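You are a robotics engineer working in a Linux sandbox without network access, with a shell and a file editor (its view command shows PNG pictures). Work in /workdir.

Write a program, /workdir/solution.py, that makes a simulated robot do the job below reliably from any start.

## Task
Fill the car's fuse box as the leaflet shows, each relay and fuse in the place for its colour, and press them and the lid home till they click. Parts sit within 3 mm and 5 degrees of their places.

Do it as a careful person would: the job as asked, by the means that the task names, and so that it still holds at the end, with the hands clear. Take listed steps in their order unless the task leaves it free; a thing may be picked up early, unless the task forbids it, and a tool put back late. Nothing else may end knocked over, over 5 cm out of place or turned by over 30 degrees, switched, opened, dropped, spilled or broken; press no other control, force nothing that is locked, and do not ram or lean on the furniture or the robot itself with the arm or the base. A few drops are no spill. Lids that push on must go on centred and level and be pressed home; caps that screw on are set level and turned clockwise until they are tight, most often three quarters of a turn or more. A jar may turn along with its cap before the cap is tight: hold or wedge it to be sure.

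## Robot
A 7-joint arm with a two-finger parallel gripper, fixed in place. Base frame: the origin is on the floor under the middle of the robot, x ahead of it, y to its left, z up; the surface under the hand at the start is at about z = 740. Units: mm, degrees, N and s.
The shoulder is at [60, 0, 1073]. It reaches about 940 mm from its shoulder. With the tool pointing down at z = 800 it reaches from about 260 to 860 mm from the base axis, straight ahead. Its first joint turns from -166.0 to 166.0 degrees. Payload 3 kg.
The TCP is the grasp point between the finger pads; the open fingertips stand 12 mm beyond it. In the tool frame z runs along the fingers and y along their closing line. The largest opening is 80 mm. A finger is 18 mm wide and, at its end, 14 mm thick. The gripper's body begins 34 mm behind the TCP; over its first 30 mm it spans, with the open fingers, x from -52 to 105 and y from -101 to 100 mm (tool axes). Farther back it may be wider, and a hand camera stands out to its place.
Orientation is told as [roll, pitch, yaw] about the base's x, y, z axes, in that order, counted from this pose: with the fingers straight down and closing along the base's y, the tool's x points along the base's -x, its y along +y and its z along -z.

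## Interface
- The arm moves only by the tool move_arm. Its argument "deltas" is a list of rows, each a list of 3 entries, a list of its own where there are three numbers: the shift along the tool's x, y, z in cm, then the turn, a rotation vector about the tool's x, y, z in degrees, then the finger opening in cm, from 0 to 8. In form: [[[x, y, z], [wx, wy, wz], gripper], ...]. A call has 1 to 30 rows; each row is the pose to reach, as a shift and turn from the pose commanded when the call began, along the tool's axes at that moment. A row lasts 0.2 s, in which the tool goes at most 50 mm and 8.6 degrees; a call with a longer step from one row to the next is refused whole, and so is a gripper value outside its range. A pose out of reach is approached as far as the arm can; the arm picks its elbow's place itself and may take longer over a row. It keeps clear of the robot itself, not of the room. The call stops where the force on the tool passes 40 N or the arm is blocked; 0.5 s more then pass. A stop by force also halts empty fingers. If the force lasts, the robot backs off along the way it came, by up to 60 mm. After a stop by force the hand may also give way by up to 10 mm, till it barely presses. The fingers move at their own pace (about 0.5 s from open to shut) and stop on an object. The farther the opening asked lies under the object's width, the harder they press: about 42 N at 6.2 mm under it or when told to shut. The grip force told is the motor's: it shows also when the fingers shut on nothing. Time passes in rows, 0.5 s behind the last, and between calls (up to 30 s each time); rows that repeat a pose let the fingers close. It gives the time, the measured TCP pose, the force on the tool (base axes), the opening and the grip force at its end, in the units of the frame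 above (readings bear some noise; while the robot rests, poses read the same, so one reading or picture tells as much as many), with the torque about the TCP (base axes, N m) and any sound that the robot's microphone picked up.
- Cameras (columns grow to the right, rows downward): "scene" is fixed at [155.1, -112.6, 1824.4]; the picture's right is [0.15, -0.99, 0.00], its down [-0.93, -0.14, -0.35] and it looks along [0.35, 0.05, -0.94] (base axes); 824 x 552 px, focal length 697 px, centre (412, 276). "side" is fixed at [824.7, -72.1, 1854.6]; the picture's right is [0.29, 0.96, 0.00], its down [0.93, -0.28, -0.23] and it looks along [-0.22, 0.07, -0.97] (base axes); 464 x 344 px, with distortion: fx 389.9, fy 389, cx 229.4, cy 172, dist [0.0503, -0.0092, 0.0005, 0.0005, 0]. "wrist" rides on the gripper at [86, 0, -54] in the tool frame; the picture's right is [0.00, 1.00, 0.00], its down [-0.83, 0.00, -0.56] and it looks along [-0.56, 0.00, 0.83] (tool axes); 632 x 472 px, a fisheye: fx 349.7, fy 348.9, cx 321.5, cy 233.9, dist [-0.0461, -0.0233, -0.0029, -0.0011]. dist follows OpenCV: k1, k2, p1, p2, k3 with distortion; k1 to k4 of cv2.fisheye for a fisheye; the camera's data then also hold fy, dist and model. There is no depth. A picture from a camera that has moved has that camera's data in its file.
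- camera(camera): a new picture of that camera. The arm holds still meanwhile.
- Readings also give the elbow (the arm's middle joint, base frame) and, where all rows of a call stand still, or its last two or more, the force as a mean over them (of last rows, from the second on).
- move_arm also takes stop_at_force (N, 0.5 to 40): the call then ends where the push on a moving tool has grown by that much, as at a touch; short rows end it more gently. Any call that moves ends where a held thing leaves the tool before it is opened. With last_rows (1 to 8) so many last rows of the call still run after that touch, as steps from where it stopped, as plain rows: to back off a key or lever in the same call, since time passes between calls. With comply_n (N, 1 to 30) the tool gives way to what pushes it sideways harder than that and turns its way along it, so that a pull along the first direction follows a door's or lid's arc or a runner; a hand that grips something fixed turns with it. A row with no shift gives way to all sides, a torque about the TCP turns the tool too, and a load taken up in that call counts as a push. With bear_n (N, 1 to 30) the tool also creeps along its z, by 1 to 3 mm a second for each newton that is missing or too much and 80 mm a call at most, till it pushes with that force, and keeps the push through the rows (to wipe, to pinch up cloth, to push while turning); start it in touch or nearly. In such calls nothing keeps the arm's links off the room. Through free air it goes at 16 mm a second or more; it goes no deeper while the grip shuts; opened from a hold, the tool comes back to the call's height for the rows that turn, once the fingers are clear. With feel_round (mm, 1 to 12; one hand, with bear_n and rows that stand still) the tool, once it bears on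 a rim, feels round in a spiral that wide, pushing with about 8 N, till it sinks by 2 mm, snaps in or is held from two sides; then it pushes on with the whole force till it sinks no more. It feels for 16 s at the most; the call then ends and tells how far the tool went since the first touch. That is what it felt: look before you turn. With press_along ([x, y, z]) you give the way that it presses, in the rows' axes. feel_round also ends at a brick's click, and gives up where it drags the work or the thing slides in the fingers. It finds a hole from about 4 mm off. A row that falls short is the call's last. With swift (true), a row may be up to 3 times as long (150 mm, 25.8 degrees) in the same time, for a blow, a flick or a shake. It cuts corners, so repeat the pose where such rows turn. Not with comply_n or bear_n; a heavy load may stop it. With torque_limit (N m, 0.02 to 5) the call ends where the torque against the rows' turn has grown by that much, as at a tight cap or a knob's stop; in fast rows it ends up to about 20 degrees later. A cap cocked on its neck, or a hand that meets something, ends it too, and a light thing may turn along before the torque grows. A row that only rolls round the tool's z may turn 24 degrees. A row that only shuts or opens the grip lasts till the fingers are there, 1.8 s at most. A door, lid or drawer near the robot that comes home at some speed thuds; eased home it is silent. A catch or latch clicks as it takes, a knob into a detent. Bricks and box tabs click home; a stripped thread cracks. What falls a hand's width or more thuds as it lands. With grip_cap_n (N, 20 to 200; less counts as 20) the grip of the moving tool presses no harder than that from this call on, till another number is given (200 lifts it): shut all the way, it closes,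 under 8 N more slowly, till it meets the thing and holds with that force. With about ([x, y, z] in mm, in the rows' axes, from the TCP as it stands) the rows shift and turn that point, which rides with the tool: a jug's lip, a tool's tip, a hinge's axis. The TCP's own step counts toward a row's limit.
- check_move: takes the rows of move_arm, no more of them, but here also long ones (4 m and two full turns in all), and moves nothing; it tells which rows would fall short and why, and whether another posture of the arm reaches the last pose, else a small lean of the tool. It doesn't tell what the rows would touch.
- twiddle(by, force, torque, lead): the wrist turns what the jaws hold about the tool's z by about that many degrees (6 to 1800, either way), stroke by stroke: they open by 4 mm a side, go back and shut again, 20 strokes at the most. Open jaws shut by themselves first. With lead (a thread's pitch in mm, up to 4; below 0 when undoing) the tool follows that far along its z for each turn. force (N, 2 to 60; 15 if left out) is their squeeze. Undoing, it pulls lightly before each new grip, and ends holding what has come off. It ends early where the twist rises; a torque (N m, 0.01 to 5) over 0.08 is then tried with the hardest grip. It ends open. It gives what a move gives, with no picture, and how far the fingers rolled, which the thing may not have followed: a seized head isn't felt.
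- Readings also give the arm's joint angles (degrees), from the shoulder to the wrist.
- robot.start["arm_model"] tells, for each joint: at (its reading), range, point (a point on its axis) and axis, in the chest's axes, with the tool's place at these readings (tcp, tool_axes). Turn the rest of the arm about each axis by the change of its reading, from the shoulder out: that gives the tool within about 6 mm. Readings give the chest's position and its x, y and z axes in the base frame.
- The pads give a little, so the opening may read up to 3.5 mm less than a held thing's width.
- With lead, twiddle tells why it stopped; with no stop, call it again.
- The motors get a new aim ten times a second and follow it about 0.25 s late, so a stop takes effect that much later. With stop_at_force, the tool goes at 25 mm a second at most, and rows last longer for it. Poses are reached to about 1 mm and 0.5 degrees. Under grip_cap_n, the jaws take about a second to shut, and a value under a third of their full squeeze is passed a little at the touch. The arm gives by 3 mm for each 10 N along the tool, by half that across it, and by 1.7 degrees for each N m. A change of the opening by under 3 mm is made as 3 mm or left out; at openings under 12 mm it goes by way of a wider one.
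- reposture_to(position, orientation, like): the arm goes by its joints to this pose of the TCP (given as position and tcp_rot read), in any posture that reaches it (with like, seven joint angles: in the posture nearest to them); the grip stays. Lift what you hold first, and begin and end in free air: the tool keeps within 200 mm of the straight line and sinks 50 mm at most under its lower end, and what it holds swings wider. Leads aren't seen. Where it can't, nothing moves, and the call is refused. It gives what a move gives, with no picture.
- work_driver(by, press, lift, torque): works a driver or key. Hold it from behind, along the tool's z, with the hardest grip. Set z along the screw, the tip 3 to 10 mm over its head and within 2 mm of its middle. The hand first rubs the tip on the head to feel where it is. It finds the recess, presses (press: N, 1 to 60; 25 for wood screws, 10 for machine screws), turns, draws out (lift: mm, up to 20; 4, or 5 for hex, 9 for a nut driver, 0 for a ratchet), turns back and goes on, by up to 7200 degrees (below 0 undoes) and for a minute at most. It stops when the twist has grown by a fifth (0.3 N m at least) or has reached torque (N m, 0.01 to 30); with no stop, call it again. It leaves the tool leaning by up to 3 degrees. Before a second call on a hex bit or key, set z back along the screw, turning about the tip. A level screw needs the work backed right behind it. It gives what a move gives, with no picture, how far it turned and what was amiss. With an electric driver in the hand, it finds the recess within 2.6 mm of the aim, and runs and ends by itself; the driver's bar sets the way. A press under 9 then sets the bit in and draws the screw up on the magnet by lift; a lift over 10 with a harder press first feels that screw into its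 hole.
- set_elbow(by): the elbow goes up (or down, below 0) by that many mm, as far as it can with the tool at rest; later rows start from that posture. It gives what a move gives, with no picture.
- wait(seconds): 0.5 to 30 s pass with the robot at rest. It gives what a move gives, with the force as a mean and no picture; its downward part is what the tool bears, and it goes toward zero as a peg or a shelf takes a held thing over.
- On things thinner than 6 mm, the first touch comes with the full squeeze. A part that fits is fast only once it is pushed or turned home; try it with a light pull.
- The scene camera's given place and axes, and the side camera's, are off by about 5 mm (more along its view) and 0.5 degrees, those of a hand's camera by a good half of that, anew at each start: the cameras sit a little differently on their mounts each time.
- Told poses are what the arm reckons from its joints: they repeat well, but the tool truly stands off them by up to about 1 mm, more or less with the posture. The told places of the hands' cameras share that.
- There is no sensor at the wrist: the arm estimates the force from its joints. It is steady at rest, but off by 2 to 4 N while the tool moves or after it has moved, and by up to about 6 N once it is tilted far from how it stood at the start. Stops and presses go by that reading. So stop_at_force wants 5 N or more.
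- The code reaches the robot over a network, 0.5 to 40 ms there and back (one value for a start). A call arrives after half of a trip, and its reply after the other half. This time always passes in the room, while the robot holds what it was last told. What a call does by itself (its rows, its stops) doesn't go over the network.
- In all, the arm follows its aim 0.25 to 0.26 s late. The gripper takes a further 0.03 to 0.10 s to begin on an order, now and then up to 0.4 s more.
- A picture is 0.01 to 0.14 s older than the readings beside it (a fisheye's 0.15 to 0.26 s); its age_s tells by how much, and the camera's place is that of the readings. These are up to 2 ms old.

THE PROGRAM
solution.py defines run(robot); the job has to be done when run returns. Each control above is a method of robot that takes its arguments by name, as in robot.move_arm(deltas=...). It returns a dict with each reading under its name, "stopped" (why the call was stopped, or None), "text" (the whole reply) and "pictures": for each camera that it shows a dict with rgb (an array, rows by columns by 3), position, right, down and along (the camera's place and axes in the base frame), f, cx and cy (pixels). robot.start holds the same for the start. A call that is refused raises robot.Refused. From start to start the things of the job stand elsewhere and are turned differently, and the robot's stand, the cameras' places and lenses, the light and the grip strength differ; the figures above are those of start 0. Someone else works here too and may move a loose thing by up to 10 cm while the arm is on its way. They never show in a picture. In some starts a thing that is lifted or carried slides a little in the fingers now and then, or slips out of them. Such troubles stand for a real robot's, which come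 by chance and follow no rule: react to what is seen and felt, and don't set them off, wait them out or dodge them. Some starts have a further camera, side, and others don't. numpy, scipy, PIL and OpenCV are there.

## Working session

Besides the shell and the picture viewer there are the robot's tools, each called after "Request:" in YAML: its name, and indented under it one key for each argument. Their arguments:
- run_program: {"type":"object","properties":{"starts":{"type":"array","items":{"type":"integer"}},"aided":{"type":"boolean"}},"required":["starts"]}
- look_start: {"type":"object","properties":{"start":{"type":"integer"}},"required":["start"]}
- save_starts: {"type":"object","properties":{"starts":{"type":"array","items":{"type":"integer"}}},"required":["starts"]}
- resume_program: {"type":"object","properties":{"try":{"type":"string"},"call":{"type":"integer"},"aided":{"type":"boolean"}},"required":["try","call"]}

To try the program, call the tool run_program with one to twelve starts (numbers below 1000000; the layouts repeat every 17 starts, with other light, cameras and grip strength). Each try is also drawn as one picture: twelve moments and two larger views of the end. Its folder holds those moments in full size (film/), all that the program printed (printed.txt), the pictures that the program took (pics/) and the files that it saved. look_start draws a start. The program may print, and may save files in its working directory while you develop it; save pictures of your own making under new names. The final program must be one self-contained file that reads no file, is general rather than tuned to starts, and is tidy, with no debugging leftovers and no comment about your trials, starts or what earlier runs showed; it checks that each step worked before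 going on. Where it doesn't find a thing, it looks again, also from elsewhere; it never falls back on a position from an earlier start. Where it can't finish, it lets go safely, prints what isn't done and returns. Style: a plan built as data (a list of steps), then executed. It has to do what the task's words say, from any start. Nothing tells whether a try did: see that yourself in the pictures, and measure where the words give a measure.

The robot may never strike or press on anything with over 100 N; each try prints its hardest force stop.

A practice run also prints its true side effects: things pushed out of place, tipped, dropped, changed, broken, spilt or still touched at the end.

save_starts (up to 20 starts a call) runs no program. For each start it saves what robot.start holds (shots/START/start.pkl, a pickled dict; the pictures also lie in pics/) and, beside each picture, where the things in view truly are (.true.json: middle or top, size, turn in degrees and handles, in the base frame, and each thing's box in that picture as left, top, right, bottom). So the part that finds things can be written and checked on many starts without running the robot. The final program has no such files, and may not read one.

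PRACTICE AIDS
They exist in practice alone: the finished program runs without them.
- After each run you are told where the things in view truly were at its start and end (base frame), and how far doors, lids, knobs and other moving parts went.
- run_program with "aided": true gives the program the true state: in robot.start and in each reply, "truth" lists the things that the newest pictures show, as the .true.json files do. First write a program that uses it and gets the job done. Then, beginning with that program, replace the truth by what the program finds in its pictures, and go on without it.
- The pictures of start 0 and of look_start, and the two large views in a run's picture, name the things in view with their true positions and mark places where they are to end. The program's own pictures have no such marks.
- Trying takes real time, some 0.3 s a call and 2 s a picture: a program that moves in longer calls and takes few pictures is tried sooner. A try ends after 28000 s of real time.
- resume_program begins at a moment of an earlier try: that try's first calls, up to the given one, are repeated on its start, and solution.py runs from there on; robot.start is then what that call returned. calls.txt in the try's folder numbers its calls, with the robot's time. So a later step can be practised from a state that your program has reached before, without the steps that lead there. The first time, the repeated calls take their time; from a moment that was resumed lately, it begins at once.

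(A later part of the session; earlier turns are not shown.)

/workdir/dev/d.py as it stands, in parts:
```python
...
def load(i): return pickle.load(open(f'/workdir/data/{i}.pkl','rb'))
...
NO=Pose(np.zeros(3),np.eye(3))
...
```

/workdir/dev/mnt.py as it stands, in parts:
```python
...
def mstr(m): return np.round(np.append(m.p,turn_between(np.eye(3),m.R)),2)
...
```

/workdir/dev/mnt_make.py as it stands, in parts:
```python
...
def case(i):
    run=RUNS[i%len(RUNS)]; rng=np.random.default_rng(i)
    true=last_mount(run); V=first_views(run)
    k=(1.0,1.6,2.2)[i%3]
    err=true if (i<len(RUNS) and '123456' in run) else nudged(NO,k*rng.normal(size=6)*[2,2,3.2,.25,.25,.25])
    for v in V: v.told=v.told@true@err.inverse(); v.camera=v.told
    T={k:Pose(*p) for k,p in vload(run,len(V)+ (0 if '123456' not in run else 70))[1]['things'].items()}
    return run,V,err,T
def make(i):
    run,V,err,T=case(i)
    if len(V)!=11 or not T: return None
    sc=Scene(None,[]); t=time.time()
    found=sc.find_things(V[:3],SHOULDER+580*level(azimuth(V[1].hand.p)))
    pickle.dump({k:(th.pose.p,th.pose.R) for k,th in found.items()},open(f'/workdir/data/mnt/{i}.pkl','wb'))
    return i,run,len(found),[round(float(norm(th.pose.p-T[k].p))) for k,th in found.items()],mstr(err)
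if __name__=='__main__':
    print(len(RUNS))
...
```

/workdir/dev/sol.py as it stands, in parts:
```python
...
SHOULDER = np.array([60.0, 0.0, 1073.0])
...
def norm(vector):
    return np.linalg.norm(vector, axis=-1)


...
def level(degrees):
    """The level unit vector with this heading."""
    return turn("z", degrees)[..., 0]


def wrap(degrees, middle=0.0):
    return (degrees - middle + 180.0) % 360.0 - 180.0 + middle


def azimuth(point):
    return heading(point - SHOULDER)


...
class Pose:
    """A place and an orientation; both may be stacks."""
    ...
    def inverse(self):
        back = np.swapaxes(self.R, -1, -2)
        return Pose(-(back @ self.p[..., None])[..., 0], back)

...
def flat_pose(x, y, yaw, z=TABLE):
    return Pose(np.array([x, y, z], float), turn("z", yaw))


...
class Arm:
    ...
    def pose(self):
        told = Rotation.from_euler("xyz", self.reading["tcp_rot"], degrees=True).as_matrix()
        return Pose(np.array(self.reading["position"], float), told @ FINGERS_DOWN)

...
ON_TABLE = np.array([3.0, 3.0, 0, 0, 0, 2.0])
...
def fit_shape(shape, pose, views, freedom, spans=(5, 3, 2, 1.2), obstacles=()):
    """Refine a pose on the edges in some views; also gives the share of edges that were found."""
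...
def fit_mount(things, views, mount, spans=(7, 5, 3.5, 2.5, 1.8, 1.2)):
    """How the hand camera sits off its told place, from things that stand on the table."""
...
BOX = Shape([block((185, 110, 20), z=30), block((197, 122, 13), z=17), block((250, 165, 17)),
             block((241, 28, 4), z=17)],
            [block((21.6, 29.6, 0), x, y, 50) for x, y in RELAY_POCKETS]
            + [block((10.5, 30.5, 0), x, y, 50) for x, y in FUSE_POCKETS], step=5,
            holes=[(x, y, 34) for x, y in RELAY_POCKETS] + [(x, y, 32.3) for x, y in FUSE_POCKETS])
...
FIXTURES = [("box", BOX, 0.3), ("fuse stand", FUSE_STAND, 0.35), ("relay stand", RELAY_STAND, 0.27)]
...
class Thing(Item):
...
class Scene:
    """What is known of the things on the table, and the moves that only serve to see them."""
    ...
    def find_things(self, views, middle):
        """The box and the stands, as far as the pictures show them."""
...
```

```bash
cd /workdir/dev; cat d.py; cat > mnt_eval.py <<'EOF'
from mnt_make import *
def load_case(i):
    f=f'/workdir/data/mnt/{i}.pkl'
    if not os.path.exists(f): return None
    run,V,err,T=case(i)
    shapes={n:s for n,s,_ in FIXTURES}
    found={k:Thing(k,shapes[k],Pose(*p)) for k,p in pickle.load(open(f,'rb')).items()}
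    return run,V,err,T,found
def flip(found,V):
    box=found['box']
    fits=[fit_shape(BOX,flat_pose(*box.pose.p[:2],box.pose.yaw+f),V,ON_TABLE) for f in (0,180)]
    box.pose=max(fits,key=lambda f:f[1])[0]
def base(found,V):
    fx=list(found.values())
    m=fit_mount(fx,V,NO); flip(found,V)
    return fit_mount(fx,V,m,(2.5,1.8,1.2))
def wide(found,V):
    fx=list(found.values())
    m=fit_mount(fx,V,NO,(16,13,10,8,6,5,3.5,2.5,1.8,1.2)); flip(found,V)
    return fit_mount(fx,V,m,(2.5,1.8,1.2))
METHODS={'base':base,'wide':wide}
def report(i,run,V,err,T,found,m,t):
    d=mstr(err.inverse()@m)
    q=[round(float(fit_shape(th.shape,th.pose,V,ON_TABLE,(1.2,))[1]),2) for th in found.values()]
    e=[round(float(norm(th.pose.p-T[k].p)),1) for k,th in found.items()]
    y=round(float(abs(wrap(found['box'].pose.yaw-T['box'].yaw))),1) if 'box' in found else None
    return dict(i=i,run=run,d=d,q=q,e=e,y=y,err=mstr(err),t=t,names=list(found))
def one(a):
    i,meth=a
    c=load_case(i)
    if c is None or 'box' not in c[4]: return None
    run,V,err,T,found=c; t=time.process_time()
    m=METHODS[meth](found,V)
    return report(i,run,V,err,T,found,m,time.process_time()-t)
def show(R):
    bad=[r for r in R if norm(r['d'][:3])>2 or norm(r['d'][3:])>0.4 or len(r['e'])<3 or max(r['e'])>4 or r['y']>3]
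    print(len(R),'cases, bad',len(bad),'mount bad',sum(norm(r['d'][:3])>2 or norm(r['d'][3:])>0.4 for r in R),'by k',[sum(r['i']%3==k for r in bad) for k in range(3)],'time',np.mean([r['t'] for r in R]).round(1))
    for r in bad: print(r['i'],r['run'],'err',r['err'],'d',r['d'],'q',r['q'],'e',r['e'],'yaw',r['y'])
    G=[r for r in R if r not in bad] if False else [r for r in R if not any(r is b for b in bad)]
    Q=np.array([r['q'] for r in G]); print('good q min',Q.min(0),'p5',np.percentile(Q,5,axis=0),'median',np.median(Q,0))
if __name__=='__main__':
    for meth in sys.argv[1:]:
        with Pool(2) as p: R=[r for r in p.map(one,[(i,meth) for i in range(120)],1) if r]
        print('==',meth); show(R); pickle.dump(R,open(f'/workdir/data/mnt_{meth}.pkl','wb'))
EOF
export OMP_NUM_THREADS=1 OPENBLAS_NUM_THREADS=1; time python3 mnt_eval.py base wide
```

```text
import sys,pickle,time; sys.path.insert(0,'/workdir/dev')
import numpy as np, cv2
np.set_printoptions(precision=2,suppress=True,linewidth=170)
def load(i): return pickle.load(open(f'/workdir/data/{i}.pkl','rb'))
def tr(D,n): return [t for t in D['truth'] if n in t['name']]
def save(p,im,gamma=1):
    im=np.asarray(im)
    if im.dtype!=np.uint8: im=np.clip(im,0,255).astype(np.uint8)
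    if gamma!=1: im=(255*(im/255.)**gamma).astype(np.uint8)
    cv2.imwrite('/workdir/v/'+p,np.ascontiguousarray(im[...,::-1]) if im.ndim==3 else im)
def grid(ims,n):
    ims=list(ims)
    while len(ims)%n: ims.append(ims[0]*0)
    return np.vstack([np.hstack(ims[i:i+n]) for i in range(0,len(ims),n)])
from sol import *
def hand_of(v): return Pose(np.array(v['position'],float),Rotation.from_euler('xyz',v['tcp_rot'],degrees=True).as_matrix()@FINGERS_DOWN)
def crop(view,P,half=32,n=160):
    "virtual pinhole crop centred on P"
    d=unit(P-view.camera.p); r=unit(np.cross(d,-view.camera.R[:,1])*-1); r=unit(-view.camera.R[:,0]-d*dot(-view.camera.R[:,0],d)); dn=np.cross(d,r)
    a=(np.arange(n)+.5)/n*2*half-half
    pts=P+a[None,:,None]*r+a[:,None,None]*dn
    im=cv2.remap(view.rgb,view.project(pts).astype(np.float32),None,cv2.INTER_CUBIC)
    def to(Q):
        q=Q-view.camera.p; q=q*(dot(P-view.camera.p,d)/dot(q,d))[...,None]+view.camera.p-P
        return np.stack([dot(q,r),dot(q,dn)],-1)/(2*half)*n+n/2-.5
    return im,to
def orth(view,pose,z,w,h,res):
    a=(np.arange(int(w/res))+.5)*res-w/2; b=-((np.arange(int(h/res))+.5)*res-h/2)
    P=np.stack(np.broadcast_arrays(a[None,:],b[:,None],z),-1).astype(float)
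    return cv2.remap(view.rgb,view.project(pose.apply(P)).astype(np.float32),None,cv2.INTER_CUBIC)
def tpose(t): return flat_pose(t['centre'][0],t['centre'][1],t['yaw'])
def wviews(D,tags=('survey','close','away','start')):
    out=[]
    for v in D['views']:
        t=v['tag'] if isinstance(v['tag'],str) else v['tag'][0]
        if v['name']=='wrist' and t in tags:
            w=View(v['pic'],hand_of(v),v['opening']); w.tag=v['tag']; w.kind=t; out.append(w)
    return out
NO=Pose(np.zeros(3),np.eye(3))
def draw(im,view,shape,pose,col=(255,0,255),k=1,to=None):
    vis=shape.visible(pose.inverse().apply(view.camera.p)); P=pose.apply(shape.points[vis])
    for u in (to(P) if to else (view.project(P)+.5)*k-.5): cv2.circle(im,(int(u[0]*16),int(u[1]*16)),12,col,-1,cv2.LINE_AA,4)
def face_fit(shape,blocks,items,span=1.5):
    "items: (pose,view). per-face offsets"
    rows=[];rhs=[];W=[]; n=len(blocks)*6
    for pose,view in items:
        m=match_edges(shape,pose,view,span)
        if not m: continue
        base=m.misses(pose); J=np.zeros((len(base),n))
        for f in range(2):
            nrm=shape.faces[m.index,f].copy(); own=shape.owner[m.index]
            flat=np.array([blocks[o][0][2]==blocks[o][1][2] for o in own])
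            if f==0:
                t=shape.tangents[m.index]; side=np.cross(t,UP); c=np.array([(blocks[o][0]+blocks[o][1])/2 for o in own])
                side*=np.sign(dot(side,m.points-c))[:,None]; nrm[flat]=side[flat]
            ax=np.abs(nrm).argmax(1); sg=nrm[np.arange(len(ax)),ax]>0
            d=dot(view.project(pose.apply(m.points+.1*np.abs(nrm)))-m.targets,m.normals)-base
            J[np.arange(len(ax)),own*6+sg*3+ax]+=d/.1
        rows.append(J); rhs.append(base); W.append(m.clarity**2)
    J=np.vstack(rows); b=np.concatenate(rhs); w0=np.concatenate(W); x=np.zeros(n)
    for it in range(6):
        w=w0/(1+((b+J@x)/1.2)**2)**2; H=(J.T*w)@J; x=-np.linalg.solve(H+np.eye(n)*3,(J.T*w)@b)
    for k,(lo,hi) in enumerate(blocks):
        l,h=lo+x[6*k:6*k+3],hi+x[6*k+3:6*k+6]; print(k,'size',h-l,'mid',((l+h)/2)[:2],'z',round(l[2],2),round(h[2],2),'n',np.diag(H)[6*k:6*k+6].astype(int))
def calibrated(i,tags=('survey','close','away','start')):
    D=load(i); V=wviews(D,tags); m=Pose(*pickle.load(open('/workdir/data/mounts.pkl','rb'))[i])
    for v in V: v.camera=v.told@m
    th=[Thing(n,s,tpose(tr(D,n)[0])) for n,s in (('fuse box',BOX),('fuse stand',FUSE_STAND),('relay stand',RELAY_STAND)) if tr(D,n)]
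    return D,V,th
def tparts(D):
    out=[]
    for t in D['truth']:
        if t['name'].endswith(('fuse','relay')) and not any(o['name']==t['name'] and norm(np.array(o['centre'])-t['centre'])<12 for o in out): out.append(t)
    return out
def woodof(V,box):
    rng=np.random.default_rng(0); G=np.c_[box[:2]+rng.uniform(-300,300,(600,2)),np.full(600,740)]
    cols=[]
    for v in V:
        u=v.project(G); ok=sample(v.clear,u)>0; cols.append(sample(v.smooth,u)[ok])
    return np.median(np.vstack(cols),0)
def kind_of(t): return FUSE if t['name'].endswith('fuse') else RELAY
def bbox_centre(kind,pose): return pose.apply([0,0,(kind.half[2]-kind.tip)/2])
def tile(view,kind,pose,txt='',n=140):
    im,to=crop(view,pose.p,n=n); im=(255*(im/255.)**.7).astype(np.uint8); draw(im,view,kind.shape,pose,to=to,col=(0,255,255)); cv2.putText(im,txt,(2,11),0,.38,(255,255,255),1); return im
def world(i):
    S,T,P=pickle.load(open(f'/workdir/data/w{i}.pkl','rb')); sh={'fuse box':BOX,'fuse stand':FUSE_STAND,'relay stand':RELAY_STAND,'lid':LID}
    return S,[Thing(n,sh[n],Pose(p,R)) for n,p,R in T],[Part(FUSE if n.endswith('fuse') else RELAY,n.split()[0],Pose(p,R),sc) for n,p,R,sc,_ in P]
def describe(g,part):
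    if g is None: return 'NONE'
    if isinstance(g,Drag): return f'D c{g.cost:.1f} {g.shift[:2].round()} p{hand_angles(g.hand.R)[1]:.0f}'
    y,p,r=hand_angles(g.hand.R); c=part.pose.R.T@g.hand.R[:,1]; k=np.abs(c).argmax()
    return f"{'xyz'[k]} c{g.cost:.1f} sk{np.degrees(np.arccos(min(1,abs(c[k])))):.0f} p{p:.0f} r{r:.0f} gap{(g.opening-g.width)/2:.0f}"
def rview(run,n):
    import glob
    r=pickle.load(open(glob.glob(f'/workdir/runs/{run}/view{n:03d}.pkl')[0],'rb')); r['pic']['rgb']=cv2.imdecode(r['pic']['rgb'],1)
    v=View(r['pic'],Pose(*r['hand']),r['opening']); v.camera=v.told@Pose(*r['mount']); v.r=r
    sh={n:s for n,s,_ in FIXTURES+[("lid",LID,0)]}; v.things=[Thing(k,sh[k],Pose(*p)) for k,p in r['things'].items()]; v.held=r['held']; v.in_hand=r['in_hand'] and Pose(*r['in_hand']); v.wood=r['wood']
    v.parts=[Part(FUSE if n.endswith('fuse') else RELAY,n.split()[0],Pose(*p)) for n,p in r['parts'] if p]
    return v
def nviews(run):
    import glob
    return len(glob.glob(f'/workdir/runs/{run}/view*.pkl'))
def rworld(run,k=0):
    import glob
    f=sorted(glob.glob(f'/workdir/runs/{run}/world*.pkl'))[k]; S,T,P=pickle.load(open(f,'rb')); n=int(f[-7:-4])
    sh={'fuse box':BOX,'fuse stand':FUSE_STAND,'relay stand':RELAY_STAND,'lid':LID}
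    return S,[Thing(a,sh[a],Pose(p,R)) for a,p,R in T],[Part(FUSE if a.endswith('fuse') else RELAY,a.split()[0],Pose(p,R),sc) for a,p,R,sc,_ in P],n
def survey_views(run,k=0,count=11):
    S,T,P,n=rworld(run,k); nx=rview(run,n); V=[rview(run,j) for j in range(max(0,n-count),n)]
    for v in V: v.camera=v.told@Pose(*nx.r['mount'])
    return S,T,P,V,nx.wood
== base
114 cases, bad 41 mount bad 39 by k [1, 11, 29] time 1.1
1 034_start1001 err [ 1.11  2.63  1.69 -0.52  0.36  0.18] d [-1.79 -6.52 -0.56 -0.52 -0.01  0.08] q [0.48, 0.43, 0.44] e [4.6, 3.8, 3.5] yaw 0.1
2 034_start1002 err [ 0.83 -2.3  -2.91 -1.34  0.99  0.63] d [-6.9  -5.55  0.26 -0.02 -0.06 -0.21] q [0.38, 0.36, 0.35] e [13.5, 11.7, 8.5] yaw 0.2
7 035_start1007 err [ 0.    0.96 -1.4  -0.36 -0.18 -0.4 ] d [-0.64  0.05 -0.03 -0.01  0.06  0.05] q [0.73, 0.38, 0.52] e [0.0, 513.2, 150.0] yaw 0.0
8 035_start1008 err [-7.65 -5.88 -9.58 -0.19 -1.27 -0.1 ] d [8.63 5.62 8.95 0.31 1.03 0.15] q [0.3, 0.36, 0.23] e [17.7, 19.0, 151.6] yaw 179.8
11 035_start1011 err [ 0.15  5.98  8.62 -0.28 -0.16 -0.29] d [ 0.74 -3.53 -2.28  0.02 -0.05 -0.04] q [0.48, 0.54, 0.51] e [4.3, 4.4, 5.3] yaw 0.0
17 051_start2001 err [ 4.85  1.49 -3.8  -0.69 -1.04  0.01] d [ 1.87 -5.59 -1.28 -0.28 -0.   -0.12] q [0.44, 0.45, 0.5] e [4.9, 4.8, 4.8] yaw 0.1
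23 051_start2007 err [ 2.43  0.96 -0.41 -1.28  0.24 -1.17] d [-4.89  1.27  0.08  1.31  0.05  1.02] q [0.34, 0.36, 0.33] e [9.5, 10.2, 15.8] yaw 179.6
26 051_start2010 err [ -8.47 -13.28   8.13   0.86   0.73  -0.24] d [11.81 17.87 -7.23 -0.18 -0.88  0.09] q [0.29, 0.35, 0.26] e [70.2, 27.9, 26.2] yaw 179.0
29 053_start123456 err [ 7.09  1.25 -6.16 -0.29 -0.05  0.08] d [-6.75 -6.61  2.53 -0.62  0.24  0.14] q [0.41, 0.34, 0.48] e [3.8, 6.6, 4.7] yaw 0.3
34 034_start1004 err [-0.13 -4.02 13.18  0.19  0.26 -0.08] d [-1.66  5.74 -9.9   0.2  -0.11 -0.01] q [0.34, 0.38, 0.36] e [9.1, 7.0, 9.5] yaw 0.1
35 034_start1005 err [-5.01  3.39  8.1   0.4   0.8   0.  ] d [-0.08 -0.17 -0.02 -0.03  0.01  0.  ] q [0.65, 0.38, 0.14] e [0.0, 529.7, 342.5] yaw 0.0
38 035_start1008 err [6.36 0.61 1.9  0.48 0.25 0.84] d [-6.96  5.44 -1.1   0.52  0.15 -0.75] q [0.45, 0.44, 0.29] e [5.8, 7.7, 150.1] yaw 0.8
40 035_start1010 err [-3.65 -3.42 -3.88  0.31 -0.42 -0.41] d [ 3.56  6.15  0.59  0.37  0.01 -0.05] q [0.5, 0.42, 0.49] e [6.5, 5.3, 5.0] yaw 0.0
41 035_start1011 err [-5.42  1.18 -0.05  0.28 -0.73  0.61] d [ 3.86  0.32 -0.04  0.05  0.2  -0.39] q [0.53, 0.5, 0.44] e [4.6, 5.1, 5.7] yaw 0.5
44 035_start1014 err [6.36 0.45 2.3  0.63 0.45 0.32] d [-8.73  2.92 -0.06  0.2   0.01 -0.19] q [0.45, 0.44, 0.41] e [10.6, 9.5, 9.3] yaw 0.2
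47 051_start2001 err [ -2.93   0.43 -13.37  -1.07  -0.78  -0.44] d [ 3.11  4.   12.93  1.71  0.62  0.1 ] q [0.3, 0.26, 0.28] e [13.2, 27.5, 20.7] yaw 0.3
49 051_start2003 err [ 1.83  4.42  1.22 -0.61  0.05  0.04] d [ -2.11 -10.46  -1.96  -0.69   0.07   0.13] q [0.45, 0.43, 0.47] e [7.7, 7.1, 6.8] yaw 0.1
50 051_start2004 err [ 2.14 -2.1   4.71 -0.76  0.92 -0.11] d [-1.88 -5.77 -0.84 -0.45 -0.07  0.13] q [0.55, 0.51, 0.55] e [4.4, 3.6, 4.0] yaw 0.2
55 051_start2009 err [ 2.7  -9.52 -1.56  0.58 -0.5   0.02] d [ 0.01 13.34  4.46  0.43  0.47 -0.1 ] q [0.45, 0.39, 0.39] e [12.3, 11.8, 12.0] yaw 0.1
56 051_start2010 err [-3.74  1.42 12.59  0.48  0.2   0.82] d [ -1.11   0.5  -10.    -0.16   0.41  -0.45] q [0.35, 0.23, 0.37] e [3.8, 658.3, 5.3] yaw 179.4
58 051_start2012 err [ -1.84   0.29 -10.81  -0.56  -0.3   -0.09] d [ 0.74 -1.78  8.63  0.21  0.49  0.  ] q [0.3, 0.4, 0.34] e [34.4, 4.6, 11.5] yaw 0.2
59 053_start123456 err [-4.43  7.05 13.53 -0.01 -0.52 -0.32] d [ 6.77 -3.37 -7.7   0.12  0.12  0.36] q [0.38, 0.35, 0.42] e [8.5, 7.4, 9.6] yaw 0.2
62 034_start1002 err [-4.5  -6.49 -3.3  -0.23 -0.5  -0.16] d [ 5.96  7.42  0.87  0.48 -0.06 -0.18] q [0.46, 0.38, 0.51] e [8.4, 6.3, 7.1] yaw 0.1
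65 034_start1005 err [-4.9   0.86  8.73 -0.86 -0.35 -0.42] d [ 4.42  2.47 -7.33  0.99 -0.09  0.14] q [0.33, 0.27, 0.37] e [6.3, 8.1, 9.1] yaw 0.1
68 035_start1008 err [8.22 3.79 5.   0.01 0.73 0.44] d [-11.35  -1.53  -2.91   0.15  -0.06  -0.38] q [0.38, 0.46, 0.37] e [11.8, 12.8, 13.8] yaw 0.3
77 051_start2001 err [ 1.88 -2.51 18.69 -0.88  0.36 -0.08] d [  7.5   -1.33 -13.06   0.39  -1.34  -0.02] q [0.34, 0.34, 0.38] e [6.6, 3.1, 7.3] yaw 0.1
80 051_start2004 err [ 4.24 -1.81 -4.09 -0.66 -0.65  1.4 ] d [ 0.9   4.7   1.05  0.75  0.12 -1.24] q [0.36, 0.43, 0.57] e [7.2, 6.9, 0.1] yaw 178.7
83 051_start2007 err [-6.45 -1.85 -0.29  0.22 -0.57  0.65] d [ 6.7   4.53  1.22  0.3   0.28 -0.62] q [0.43, 0.44, 0.45] e [7.8, 9.0, 10.7] yaw 0.3
86 051_start2010 err [-7.25 -1.12  4.72  0.4  -0.44  0.28] d [ 8.58  5.83  0.36  0.2  -0.1  -0.42] q [0.49, 0.45, 0.41] e [9.2, 9.0, 10.8] yaw 0.3
95 034_start1005 err [-0.9  -1.1  14.88  0.07 -0.28  0.77] d [ 1.03 -0.86 -8.98 -0.36  0.18 -0.76] q [0.33, 0.36, 0.34] e [7.0, 3.9, 7.5] yaw 0.8
97 035_start1007 err [-0.83  3.71 -2.18 -0.39 -0.51 -0.37] d [ 5.97 -4.54 -0.31  0.   -0.22 -0.13] q [0.45, 0.35] e [7.3, 508.5] yaw 0.1
98 035_start1008 err [-4.79 -5.48  3.95  0.38  0.24  0.59] d [ 2.16  7.64  0.1   0.37 -0.02 -0.12] q [0.51, 0.51, 0.46] e [6.7, 6.4, 6.4] yaw 0.1
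101 035_start1011 err [-3.48 -8.95  4.25  0.41 -0.17  0.2 ] d [ 2.17 13.02 -0.16  0.41  0.4  -0.33] q [0.4, 0.41, 0.38] e [12.9, 11.9, 13.6] yaw 0.3
107 051_start2001 err [ 1.67 -8.31 -0.31  0.98 -0.83  0.33] d [ 0.04 17.26  1.43  0.5   0.6  -0.39] q [0.36, 0.41, 0.34] e [17.2, 16.5, 18.8] yaw 0.5
108 051_start2002 err [ 5.85  0.1   6.44 -0.3   0.17  0.27] d [-3.35 -1.36 -0.34 -0.07 -0.03 -0.08] q [0.47, 0.46, 0.46] e [4.1, 3.7, 4.3] yaw 0.0
109 051_start2003 err [ 2.67  3.58  0.   -0.51  0.3   0.16] d [-2.52 -8.01 -1.04 -0.5   0.07  0.14] q [0.47, 0.45, 0.49] e [6.4, 6.1, 5.6] yaw 0.1
112 051_start2006 err [-4.26  3.   -2.95  0.09 -0.38  0.89] d [ 1.77  1.63  0.19  0.27  0.05 -0.14] q [0.57, 0.59, 0.55] e [1.9, 2.2, 2.1] yaw 0.2
113 051_start2007 err [ 7.01  2.32 -0.42 -1.23  0.54  1.35] d [-7.75 -8.18 -0.55  0.2  -0.47 -1.08] q [0.35, 0.3, 0.29] e [13.4, 25.6, 16.5] yaw 0.6
115 051_start2009 err [ 3.29 -6.28 -3.72  0.37  0.   -0.36] d [-5.4   2.36  2.14 -0.38  0.39  0.34] q [0.46, 0.43, 0.43] e [6.4, 6.5, 6.1] yaw 0.3
116 051_start2010 err [-2.85  0.14  6.79 -0.92 -0.06  0.72] d [ 1.7  -5.74 -4.05 -0.01  0.21 -0.2 ] q [0.43, 0.21, 0.43] e [9.3, 650.3, 9.3] yaw 0.2
119 053_start123456 err [-3.62  7.89 -5.86 -0.13  0.08  0.13] d [-1.06 -7.58  4.54 -0.04  0.25 -0.11] q [0.38, 0.36, 0.35] e [8.5, 12.0, 13.6] yaw 179.6
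good q min [0.61 0.59 0.61] p5 [0.64 0.62 0.63] median [0.71 0.7  0.71]
== wide
114 cases, bad 13 mount bad 6 by k [0, 4, 9] time 1.6
7 035_start1007 err [ 0.    0.96 -1.4  -0.36 -0.18 -0.4 ] d [-0.65  0.04 -0.03 -0.01  0.06  0.05] q [0.73, 0.38, 0.52] e [0.0, 513.2, 150.0] yaw 0.0
8 035_start1008 err [-7.65 -5.88 -9.58 -0.19 -1.27 -0.1 ] d [ 7.24  5.23  1.8   0.49  0.26 -0.63] q [0.44, 0.47, 0.27] e [7.7, 9.5, 146.8] yaw 0.7
26 051_start2010 err [ -8.47 -13.28   8.13   0.86   0.73  -0.24] d [13.45 24.8  -5.34  0.86 -0.98 -0.2 ] q [0.28, 0.32, 0.32] e [68.4, 24.5, 24.9] yaw 0.5
35 034_start1005 err [-5.01  3.39  8.1   0.4   0.8   0.  ] d [-0.   -0.2  -0.01 -0.03  0.    0.01] q [0.65, 0.38, 0.14] e [0.0, 529.7, 340.7] yaw 0.0
38 035_start1008 err [6.36 0.61 1.9  0.48 0.25 0.84] d [ 0.16  0.11 -0.27  0.02 -0.01 -0.02] q [0.72, 0.73, 0.52] e [0.0, 0.0, 150.0] yaw 0.0
47 051_start2001 err [ -2.93   0.43 -13.37  -1.07  -0.78  -0.44] d [ 5.65 -1.2   8.31  0.64  0.12  0.08] q [0.3, 0.32, 0.3] e [10.0, 33.4, 15.5] yaw 0.8
55 051_start2009 err [ 2.7  -9.52 -1.56  0.58 -0.5   0.02] d [ 0.32  3.56  0.45  0.26 -0.03  0.  ] q [0.62, 0.57, 0.54] e [2.1, 2.2, 2.0] yaw 0.0
56 051_start2010 err [-3.74  1.42 12.59  0.48  0.2   0.82] d [-0.    0.25  0.04  0.04 -0.   -0.  ] q [0.67, 0.19, 0.72] e [0.0, 652.0, 0.0] yaw 0.0
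58 051_start2012 err [ -1.84   0.29 -10.81  -0.56  -0.3   -0.09] d [-0.02 -0.29  0.09 -0.04 -0.    0.01] q [0.46, 0.69, 0.75] e [32.5, 0.0, 0.0] yaw 0.3
97 035_start1007 err [-0.83  3.71 -2.18 -0.39 -0.51 -0.37] d [-0.81  0.1   0.02 -0.    0.08  0.04] q [0.73, 0.38] e [0.0, 513.2] yaw 0.0
107 051_start2001 err [ 1.67 -8.31 -0.31  0.98 -0.83  0.33] d [ 3.34 14.19  2.9   0.64 -0.11 -0.17] q [0.43, 0.38, 0.4] e [11.8, 13.4, 11.5] yaw 0.1
113 051_start2007 err [ 7.01  2.32 -0.42 -1.23  0.54  1.35] d [ -9.53 -13.36  -3.29  -0.88  -0.04  -0.92] q [0.39, 0.38, 0.36] e [11.7, 16.2, 11.8] yaw 0.5
116 051_start2010 err [-2.85  0.14  6.79 -0.92 -0.06  0.72] d [ 0.    0.26  0.04  0.04 -0.   -0.  ] q [0.67, 0.2, 0.72] e [0.0, 652.1, 0.0] yaw 0.0
good q min [0.64 0.61 0.63] p5 [0.64 0.62 0.65] median [0.72 0.71 0.71]
real	3m21.299s
user	6m33.025s
sys	0m2.435s
```

```bash
cd /workdir/dev; cat > mnt_eval2.py <<'EOF'
from mnt_eval import *
import mnt_eval
WIDE=(16,13,10,8,6,5,3.5,2.5,1.8,1.2)
def quals(found,V): return [fit_shape(t.shape,t.pose,V,ON_TABLE,(1.2,))[1] for t in found.values()]
def refind(found,V):
    sc=Scene(None,[]); mid=SHOULDER+580*level(azimuth(V[1].hand.p)); m=NO
    for k in range(4):
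        m=fit_mount(list(found.values()),V,m,WIDE)
        q=quals(found,V)
        if k and len(q)==3 and min(q)>0.58 or k==3: break
        new=sc.find_things(V,mid)
        found.clear(); found.update(new)
    return m
METHODS['refind']=refind
if __name__=='__main__':
    meth=sys.argv[1]
    ids=[int(x) for x in sys.argv[2:]] or range(120)
    with Pool(2) as p: R=[r for r in p.map(one,[(i,meth) for i in ids],1) if r]
    print('==',meth); show(R); pickle.dump(R,open(f'/workdir/data/mnt_{meth}.pkl','wb'))
EOF
export OMP_NUM_THREADS=1 OPENBLAS_NUM_THREADS=1; time python3 mnt_eval2.py refind 7 8 26 35 38 47 55 56 58 97 107 113 116 29 0 3
```

```text
== refind
16 cases, bad 1 mount bad 1 by k [0, 0, 1] time 8.4
26 051_start2010 err [ -8.47 -13.28   8.13   0.86   0.73  -0.24] d [ 7.09 12.65  1.58 -0.12 -0.45 -0.12] q [0.41] e [15.8] yaw 0.1
good q min [0.65 0.62 0.67] p5 [0.66 0.63 0.67] median [0.72 0.7  0.73]
real	1m13.539s
user	2m18.037s
sys	0m2.499s
```

```bash
cd /workdir; cat src/80_job.py
```

```text
# ---------------------------------------------------------------- the job

# Rounded edges make a held part seem farther from the camera than it is (mm), and the pockets'
# inner edges make the box seem shifted toward the row that the camera is over (per mm off its middle).
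PART_BIAS, POCKET_BIAS = 0.8, 0.02


def squeezed(item, pose, width):
    """Where a thing comes to lie in the tool frame as the fingers close on it down to this width."""
    body = corners(*HANDLE) if item.name == "lid" else item.kind.corners
    axis = np.argmax(np.abs(pose.R[1]))
    askew = np.cross(pose.R[:, axis] * np.sign(pose.R[1, axis]), [0, 1, 0])
    turns = spin(np.outer(np.linspace(1, 0, 21), np.degrees(np.arcsin(norm(askew))) * unit(askew))) @ pose.R
    spans = turns[:, 1] @ body.T
    k = np.argmin(np.abs(np.ptp(spans, axis=1) - width - 0.8) + 0.02 * np.arange(21))
    middle = pose.apply(body.mean(axis=0)) if item.name == "lid" else pose.p
    place = middle - turns[k] @ pose.inverse().apply(middle)
    place[1] = -(spans[k].max() + spans[k].min()) / 2
    return Pose(place, turns[k])


class Job:
    """The moves that handle things. Each step is called again until it says that it is done."""

    def __init__(self, robot, parts):
        self.arm = Arm(robot)
        self.scene = Scene(self.arm, parts)
        self.in_work = None
        self.stale = True

    # ---- small moves

    def study(self, target, plan, height=170.0):
        """Two pictures of a target: one from aside, then one between the open fingers over the planned grasp."""
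        scene = self.scene
        self.arm.grip(56)
        if plan is None:
            first = scene.look_close(target, [], height)
            return [first, scene.look_close(target, [first.hand], height)]
        above = within_reach(plan.hand.shifted(50 * upward(plan.hand.R)).backed(25))
        first = scene.look_close(target, [above], height)
        with scene.trying(plan.hand):
            scene.travel(above)
        return [first, scene.look()]

    def line_up(self, goal):
        if norm(goal.p - self.arm.aim.p) > 70 or norm(turn_between(self.arm.aim.R, goal.R)) > 10:
            self.scene.travel(goal)
        else:
            self.scene.move(straight(self.arm.aim, goal, 15))
        self.arm.settle(goal)

    def ease(self, goal):
        """Come gently onto the goal; gives how far above it the hand met something.

        The force is only an estimate, so a touch counts once it has been felt twice at the same height."""
        arm, short = self.arm, np.inf
        aim = Pose(goal.p + arm.aim.p - arm.pose.p, arm.aim.R @ arm.pose.R.T @ goal.R)
        for force in (8, 9, 10, 11):
            if arm.line(aim, 2.0, stop_at_force=force):
                return 0.0
            if self.scene.held is not None and arm.width < 5:
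                raise Setback(f"the {self.scene.held.name} has slipped out")
            before, short = short, max(0.01, arm.pose.p[2] - goal.p[2])
            log("  touch", force, short, arm.force)
            if before - short < 2 or short < 1:
                break
        return short

    def lower(self, goal, distance=30.0):
        self.line_up(goal.shifted(distance * upward(goal.R)))
        return self.ease(goal)

    def rise(self, distance=35.0):
        aim = self.arm.aim
        self.scene.move(straight(aim, within_reach(aim.shifted(distance * upward(aim.R))), 8))

    def close_on(self, item, opening, force):
        arm, scene = self.arm, self.scene
        arm.grip(0, force)
        log("  width", arm.width, arm.force)
        if arm.width < 5:
            arm.grip(opening)
            if item is scene.lid:
                raise Moved("the fingers missed the lid")
            item.lost = True
            scene.barren.append((item.name, item.pose.p))
            raise Setback(f"the fingers missed the {item.name}")
        scene.held, scene.in_hand = item, squeezed(item, arm.pose.inverse() @ item.pose, arm.width)

    def lift(self, item, opening):
        """Rise with the held thing; a part that stood outside the slots goes back down if its stand comes along."""
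        arm, scene = self.arm, self.scene
        start = arm.pose
        self.rise()
        astray = item is not scene.lid and abs(item.pose.R[2, 2]) > 0.5 and not at_slot(item, scene.standing)
        if astray and scene.stand_has_risen(item, arm.pose.p - start.p):
            self.ease(start)
            self.let_go(opening)
            raise Setback(f"the {item.name} is stuck in its stand")

    def take(self, item, grasp):
        """Close the hand on a part or the lid and lift it."""
        self.arm.grip(grasp.opening)
        with self.scene.trying(grasp.hand):
            short = self.lower(grasp.hand)
            log("take", item.name, grasp.force, grasp.cost, np.array(hand_angles(grasp.hand.R)).round(),
                "short", short, "off", self.arm.pose.p - grasp.hand.p, "width", grasp.width)
            if short > 2.5:
                raise Setback(f"the hand met something beside the {item.name}")
            self.close_on(item, grasp.opening, grasp.force)
            self.lift(item, grasp.opening)

    def let_go(self, opening):
        scene = self.scene
        scene.held.pose = self.arm.pose @ scene.in_hand
        scene.held = None
        self.arm.grip(opening)
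        self.rise()

    def bottomed(self):
        """Whether it is the fingertips that bear on the box rather than the held part."""
        tips = Relief.fingers(self.arm.pose, self.arm.width)
        return self.scene.held is not self.scene.lid and tips[:, 2].min() < BOX_TOP + 1.0

    def regrip(self):
        """Take a part that stands in its pocket a little higher."""
        arm, scene = self.arm, self.scene
        arm.line(Pose(arm.pose.p + 0.5 * UP, arm.aim.R), 2.0)
        place = arm.pose @ scene.in_hand
        arm.grip(arm.width + 7)
        arm.line(arm.aim.shifted(3 * UP), 1.5)
        arm.grip(0)
        scene.in_hand = arm.pose.inverse() @ place
        log("  regrip", arm.width)

    def press(self, home, lead_in):
        """Push the held thing down to its home, working it round if it catches; True once it has clicked."""
        arm, start = self.arm, self.arm.aim
        if self.ease(home.shifted(lead_in * UP)) > 0.5:
            log("  met", arm.pose.p - home.p, arm.force)
            self.scene.move(straight(arm.aim, start, 6))
            return False
        arm.settle(home.shifted(lead_in * UP))
        heard, idle = len(arm.sounds), arm.force[2]
        down = -(UP + 0.2 * level(azimuth(home.p)))

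        def clicked():
            return any("snap" in sound or "click" in sound for sound in arm.sounds[heard:])

        def hopeful():
            return not clicked() and arm.width > 5 and norm((arm.pose.p - home.p)[:2]) < 3.0

        def push(limit):
            while hopeful() and (force := arm.force[2] - idle) < limit and arm.aim.p[2] > home.p[2] - 19:
                way = down if force > 4 else 0.2 * (home.p - arm.pose.p) * [1, 1, 0] - UP
                step = np.clip(0.3 * (limit + 3 - force), 1.2, 2.4) * way
                if not arm.line(arm.aim.shifted(step), 1.2):
                    break
                log("    push", arm.pose.p - home.p, arm.force)

        push(23)
        for radius, limit in ((1.5, 28), (2.8, 32)):
            if hopeful() and self.bottomed():
                self.regrip()
                push(23)
            if hopeful():
                middle = arm.aim.shifted(-4.5 * down)
                arm.follow([middle] + [middle.shifted(radius * level(angle)) for angle in range(0, 391, 30)] + [middle])
                push(limit)
        log("  press", arm.pose.p - home.p, arm.force, arm.width, arm.sounds[heard:], arm.reading["stopped"])
        if clicked():
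            arm.line(arm.aim.shifted(1.5 * down), 1.0)
        arm.line(Pose(arm.pose.p + 0.5 * UP, arm.aim.R), 2.0)
        if not clicked():
            self.scene.move(straight(arm.aim, start, 4))
        return clicked()

    def put_down(self):
        """Set the held part down on the bare table, however it lies in the fingers."""
        arm, scene = self.arm, self.scene
        hand = plan_free_spot(arm.aim.p, scene.relief(), arm.width + 14, scene.failures)
        if hand is None:
            raise Moved("there is no free place on the table")
        scene.travel(hand.shifted(55 * UP))
        self.lower(hand, 45)
        log("put down", arm.pose.p)
        self.let_go(arm.width + 14)

    def recover(self):
        """After a setback: get clear, and note whether the held thing has been lost."""
        arm, scene = self.arm, self.scene
        if scene.held is not None:
            arm.grip(0, arm.squeeze)
        if scene.held is not None and arm.width < 5:
            item, scene.held = scene.held, None
            item.pose = arm.pose @ scene.in_hand
            if item is scene.lid:
                self.stale = True
            else:
                item.pose = Pose(np.append(item.pose.p[:2], ground(item.pose.p, scene.supports) + 8), item.pose.R)
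                item.slips += 1
                item.lost = True
        if arm.aim.p[2] < 900:
            arm.line(within_reach(arm.aim.shifted(35 * upward(arm.aim.R))), 8)
        if scene.held is None:
            arm.grip(max(arm.opening, 50))

    # ---- parts

    def seats(self, kind, pocket):
        """The two ways round in which a part sits in a pocket, in the box's frame."""
        return [Pose(np.array([*pocket, kind.seat - TABLE]), turn("z", yaw)) for yaw in (0, 180)]

    def plan_for(self, part, pocket):
        """The best next move for a loose part: take it by the head, lift it anyhow or drag it."""
        relief = self.scene.relief(without=part)
        if pry := plan_pry(part, relief, self.scene.standing):
            return pry
        seats = [self.scene.box.pose @ seat for seat in self.seats(part.kind, pocket)]
        head = plan_head_grasp(part, relief, seats, self.scene.failures)
        if head and head.cost < 3.0:
            return head
        lift = plan_lift(part, relief, self.scene.failures)
        drag = None if lift and lift.cost < 1.5 or part.drags > 5 else plan_drag(part, relief, self.scene.failures)
        plans = [replace(plan, cost=plan.cost + extra)
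                 for plan, extra in ((head, -2.0), (lift, 0.0), (drag, 0.4 + 1.5 * part.drags)) if plan]
        return min(plans, key=lambda plan: plan.cost, default=None)

    def pick(self, part, pocket):
        scene = self.scene
        if part.lost:
            scene.hunt(part)
        scene.locate(part, self.study(part.pose.p, self.plan_for(part, pocket)))
        plan = self.plan_for(part, pocket)
        if plan is None:
            raise Stuck(f"there is no way to get at the {part.name}")
        {Grasp: self.take, Drag: self.drag, Pry: self.pry}[type(plan)](part, plan)

    def drag(self, part, plan):
        arm = self.arm
        arm.grip(0)
        self.scene.failures.append(plan.hand)
        part.drags += 1
        short = self.lower(plan.hand.shifted(-11 * UP))
        log("drag", part.name, plan.cost, plan.shift, np.array(hand_angles(plan.hand.R)).round(), "short", short)
        if 0 < short < 17:
            start = arm.aim.shifted(-3 * UP)
            arm.line(start, 1.0)
            sink = max(0.0, part.pose.p[2] - part.kind.half[0] - TABLE) if abs(part.pose.R[2, 0]) > 0.7 else 0.0
            arm.line(start.shifted(plan.shift - min(sink, 4) * UP), 2.2, stop_at_force=14)
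            log("  dragged", arm.pose.p - start.p, arm.force, arm.reading["stopped"])
            part.pose = part.pose.shifted(0.9 * (arm.pose.p - start.p) * [1, 1, 0])
        self.rise()
        arm.grip(50)

    def pry(self, part, plan):
        """Lever a jammed part up, slowly so that it does not slide in the pads; keep it if it comes free."""
        arm = self.arm
        arm.grip(plan.opening)
        short = self.lower(plan.hand.shifted(-9 * UP))
        log("pry", part.name, part.pose.p, plan.cost, "short", short, arm.force)
        if abs(short - 9) > 3:
            raise Setback(f"the fingertips did not land beside the {part.name}")
        start = arm.aim.shifted(-5.5 * UP)
        self.close_on(part, plan.opening, FIRM)
        arm.line(start, 2.0)
        fulcrum, idle = plan.fulcrum + start.p - plan.hand.p, arm.torque
        rocked = arm.follow([start.rocked(fulcrum, share * plan.rock) for share in np.linspace(0, 1, 76)])
        log("   rock", arm.pose.p - plan.hand.p, arm.force, idle, arm.torque, dot(arm.torque - idle, unit(plan.rock)), arm.width)
        if rocked and plan.depth < 8 and abs(dot(arm.torque - idle, unit(plan.rock))) < 0.52:
            return self.lift(part, plan.opening)
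        start, back = Pose(arm.pose.p, arm.aim.R), arm.aim.R @ turn_between(arm.aim.R, start.R)
        arm.follow([start.rocked(start.p - 22 * UP, share * back) for share in np.linspace(0, 1, 27)])
        self.let_go(plan.opening)

    def lay(self, part):
        """Set the held part down on the lid, from where the hand can take it by the head."""
        arm, scene = self.arm, self.scene

        def plan():
            relief, rests = scene.relief(), scene.lid.pose @ berths(part.kind)
            costs = berth_costs(rests, relief, scene.failures)
            return plan_lay(part.kind, scene.in_hand, arm.width, rests, costs, relief)

        if release := plan():
            scene.travel(release.hand.shifted(45 * UP))
            scene.check_things([scene.measure_held()], scene.lid.pose.p)
            release = plan()
        if release is None:
            return self.put_down()
        self.lower(release.hand, 16)
        log("lay", part.name, release.cost, np.array(hand_angles(release.hand.R)).round(), "short", arm.pose.p[2] - release.hand.p[2])
        self.let_go(release.opening)

    def insert(self, part, pocket):
        """Push the held part into its pocket, or lay it down if the hand holds it the wrong way for that."""
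        arm, scene = self.arm, self.scene
        seats = self.seats(part.kind, pocket)
        clear = BOX_TOP + 7 - (part.kind.seat - part.kind.tip)
        offset = 0.8 * level(137.0 * part.misses) * (part.misses > 1)

        def way_in():
            homes = [scene.box.pose @ seat for seat in seats]
            return plan_seating(part.kind, scene.in_hand, arm.width, homes, scene.relief())

        def home(box):
            seat = box @ seats[way]
            hand = Pose(seat.p, turn("z", seat.yaw)) @ scene.in_hand.inverse()
            return hand.shifted(-PART_BIAS * level(hand.yaw) - POCKET_BIAS * pocket[1] * box.R[:, 1] + offset)

        if abs(np.ptp(scene.in_hand.apply(part.kind.corners)[:, 1]) - arm.width - 1) > 4:
            return self.put_down()
        if (way := way_in()) is not None:
            scene.inspect(home(scene.box.pose).shifted((clear + 25) * UP))
        if (way := way_in()) is None:
            return self.lay(part)
        scene.travel(home(scene.box.pose).shifted((clear + 12) * UP))
        self.line_up(home(scene.box.pose).shifted(clear * UP))
        view = scene.look()
        goal = home(scene.sight_box(view))
        if scene.has_slid(view):
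            raise Setback(f"the {part.name} has slid in the fingers")
        self.line_up(goal.shifted(clear * UP))
        log("insert", part.name, np.array(hand_angles(goal.R)).round(), goal.p)
        if not self.press(goal, 12.0):
            part.misses += 1
            if part.misses % 2 == 0:
                self.put_down()
            raise Setback(f"the {part.name} did not click")
        self.let_go(arm.width + 8)
        scene.seated[part] = seats[way]

    # ---- the steps

    def fit(self, kind, colour, pocket):
        scene = self.scene
        if scene.held is not None:
            self.insert(scene.held, pocket)
        else:
            if self.in_work is None or self.in_work.pose is None:
                found = [part for part in scene.loose if (part.kind, part.colour) == (kind, colour) and part.pose]
                if not found:
                    raise Missing(f"no {colour} {kind.name} is to be seen")
                self.in_work = min(found, key=lambda part: getattr(self.plan_for(part, pocket), "cost", np.inf))
            self.pick(self.in_work, pocket)
        if self.in_work in scene.seated:
            self.in_work = None
            return True
        return False

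    def take_lid(self):
        scene = self.scene

        def plan():
            grasp = plan_lid_grasp(scene.lid, scene.relief(), scene.failures)
            if grasp is None:
                raise Missing("the lid's handle is out of reach")
            return grasp

        views = self.study(scene.lid.pose.apply(LID_HEIGHT * UP), plan(), 200.0)
        scene.check_things(views, scene.lid.pose.p)
        scene.lid.pose, quality = fit_shape(LID, scene.lid.pose, views, ANYHOW, (3, 2, 1.2))
        log("lid", quality, scene.lid.pose.p, scene.lid.pose.R[2])
        if quality < 0.24:
            raise Moved("the lid is not where it was")
        self.take(scene.lid, plan())

    def park_lid(self):
        scene = self.scene
        if scene.held is None:
            self.take_lid()

        def plan():
            parts = [part for part in scene.loose if part.pose]
            hand = plan_station(scene.box, parts, scene.relief(), scene.in_hand, scene.failures)
            if hand is None:
                raise Moved("there is no free place for the lid")
            return hand

        scene.measure_held()
        hand = plan()
        station = hand @ scene.in_hand
        scene.travel(hand.shifted(30 * UP))
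        scene.measure_held()
        hand = station @ scene.in_hand.inverse()
        short = self.lower(hand.shifted(-3 * UP), 20)
        log("park", station.p, station.yaw, "short", short)
        if short > 8:
            scene.failures.append(hand)
            raise Setback("the lid met something where it was to stand")
        self.let_go(30)
        scene.lid.pose = flat_pose(*scene.lid.pose.p[:2], scene.lid.pose.yaw)
        return True

    def close_lid(self):
        arm, scene = self.arm, self.scene
        if scene.held is None:
            self.take_lid()
        box = scene.box.pose
        for attempt in range(5):
            lids = stack([flat_pose(*box.p[:2], box.yaw + flip, box.p[2] + LID_SEAT) for flip in (0, 180)])
            homes = lids @ scene.in_hand.inverse()
            home = homes[np.argmin(strain(homes) + 0.001 * np.abs(posture(homes).angles[:, 4]))]
            above = home.shifted(48 * UP)
            settled = attempt and norm(above.p - arm.pose.p) < 2.5 and norm(turn_between(arm.pose.R, above.R)) < 1.5
            if not attempt:
                scene.travel(above.shifted(10 * UP))
            self.line_up(above)
            if settled:
                break
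            box = scene.sight_box(scene.measure_held())
        log("close", home.p)
        if not self.press(home, 10.0):
            raise Setback("the lid did not click")
        self.let_go(30)
        return True

    def withdraw(self):
        self.arm.grip(80)
        self.rise(120)
        return True

    def empty_hand(self):
        if self.scene.held is not None:
            self.park_lid() if self.scene.held is self.scene.lid else self.put_down()
        return True

    def carry_out(self, step):
        """Work at a step through its setbacks; gives what stood in its way, or None once it is done."""
        self.in_work, setbacks, in_a_row = self.scene.held, [], 0
        for part in self.scene.loose:
            part.drags = 0
        for _ in range(40):
            try:
                if self.stale:
                    if self.scene.held is not None and self.scene.held is self.scene.lid:
                        self.park_lid()
                    self.scene.survey()
                    self.stale = False
                if step.action(self, *step.arguments):
                    return None
                in_a_row = 0
            except (Setback, self.arm.robot.Refused, ValueError) as setback:
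                log("!!!!!", setback, self.arm.pose.p, self.arm.force, self.arm.elbow_drift)
                log(*([] if isinstance(setback, Setback) else [__import__("traceback").format_exc()]))
                setbacks.append(setback)
                in_a_row += 1
                self.stale |= isinstance(setback, Moved) or in_a_row % 4 == 0
                self.recover()
                if len(setbacks) > 12 or sum(isinstance(other, Stuck) for other in setbacks) > 1:
                    return str(setback)
        return "the moves made no headway"


@dataclass(frozen=True)
class Step:
    """One step of the plan; those of the same stage may be taken in any order."""
    stage: int
    title: str
    action: object
    arguments: tuple = ()


RELAYS = ["white", "black", "blue", "black", "green"]
FUSES = ["blue", "orange", "yellow", "green", "yellow", "red", "green", "orange"]
FILLING = ([(RELAY, colour, pocket) for colour, pocket in zip(RELAYS, RELAY_POCKETS)]
           + [(FUSE, colour, pocket) for colour, pocket in zip(FUSES, FUSE_POCKETS)])
PLAN = ([Step(0, "stand the lid on the table as a rest", Job.park_lid)]
        + [Step(1 if kind is RELAY else 2, f"press the {colour} {kind.name} home", Job.fit, (kind, colour, pocket))
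           for kind, colour, pocket in FILLING]
        + [Step(3, "press the lid home", Job.close_lid), Step(4, "take the hand away", Job.withdraw)])
GIVING_UP = [Step(0, "set down what the hand holds", Job.empty_hand), PLAN[-1]]


def run(robot):
    """Go through the plan; a step that fails is put off once to the end of its stage."""
    job = Job(robot, [Part(kind, colour) for kind, colour, _ in FILLING])
    todo, put_off = list(PLAN), set()
    while todo:
        step = todo[0]
        log("=====", step.title)
        trouble = job.carry_out(step)
        if trouble is None:
            todo.pop(0)
        elif any([job.carry_out(other) for other in GIVING_UP]) or step in put_off:
            print(f"Cannot {step.title}: {trouble}.")
            print("Not done: " + "; ".join(other.title for other in todo) + ".")
            return
        else:
            put_off.add(step)
            todo.sort(key=lambda other: (other.stage, other is step))
    print("Done.")
```

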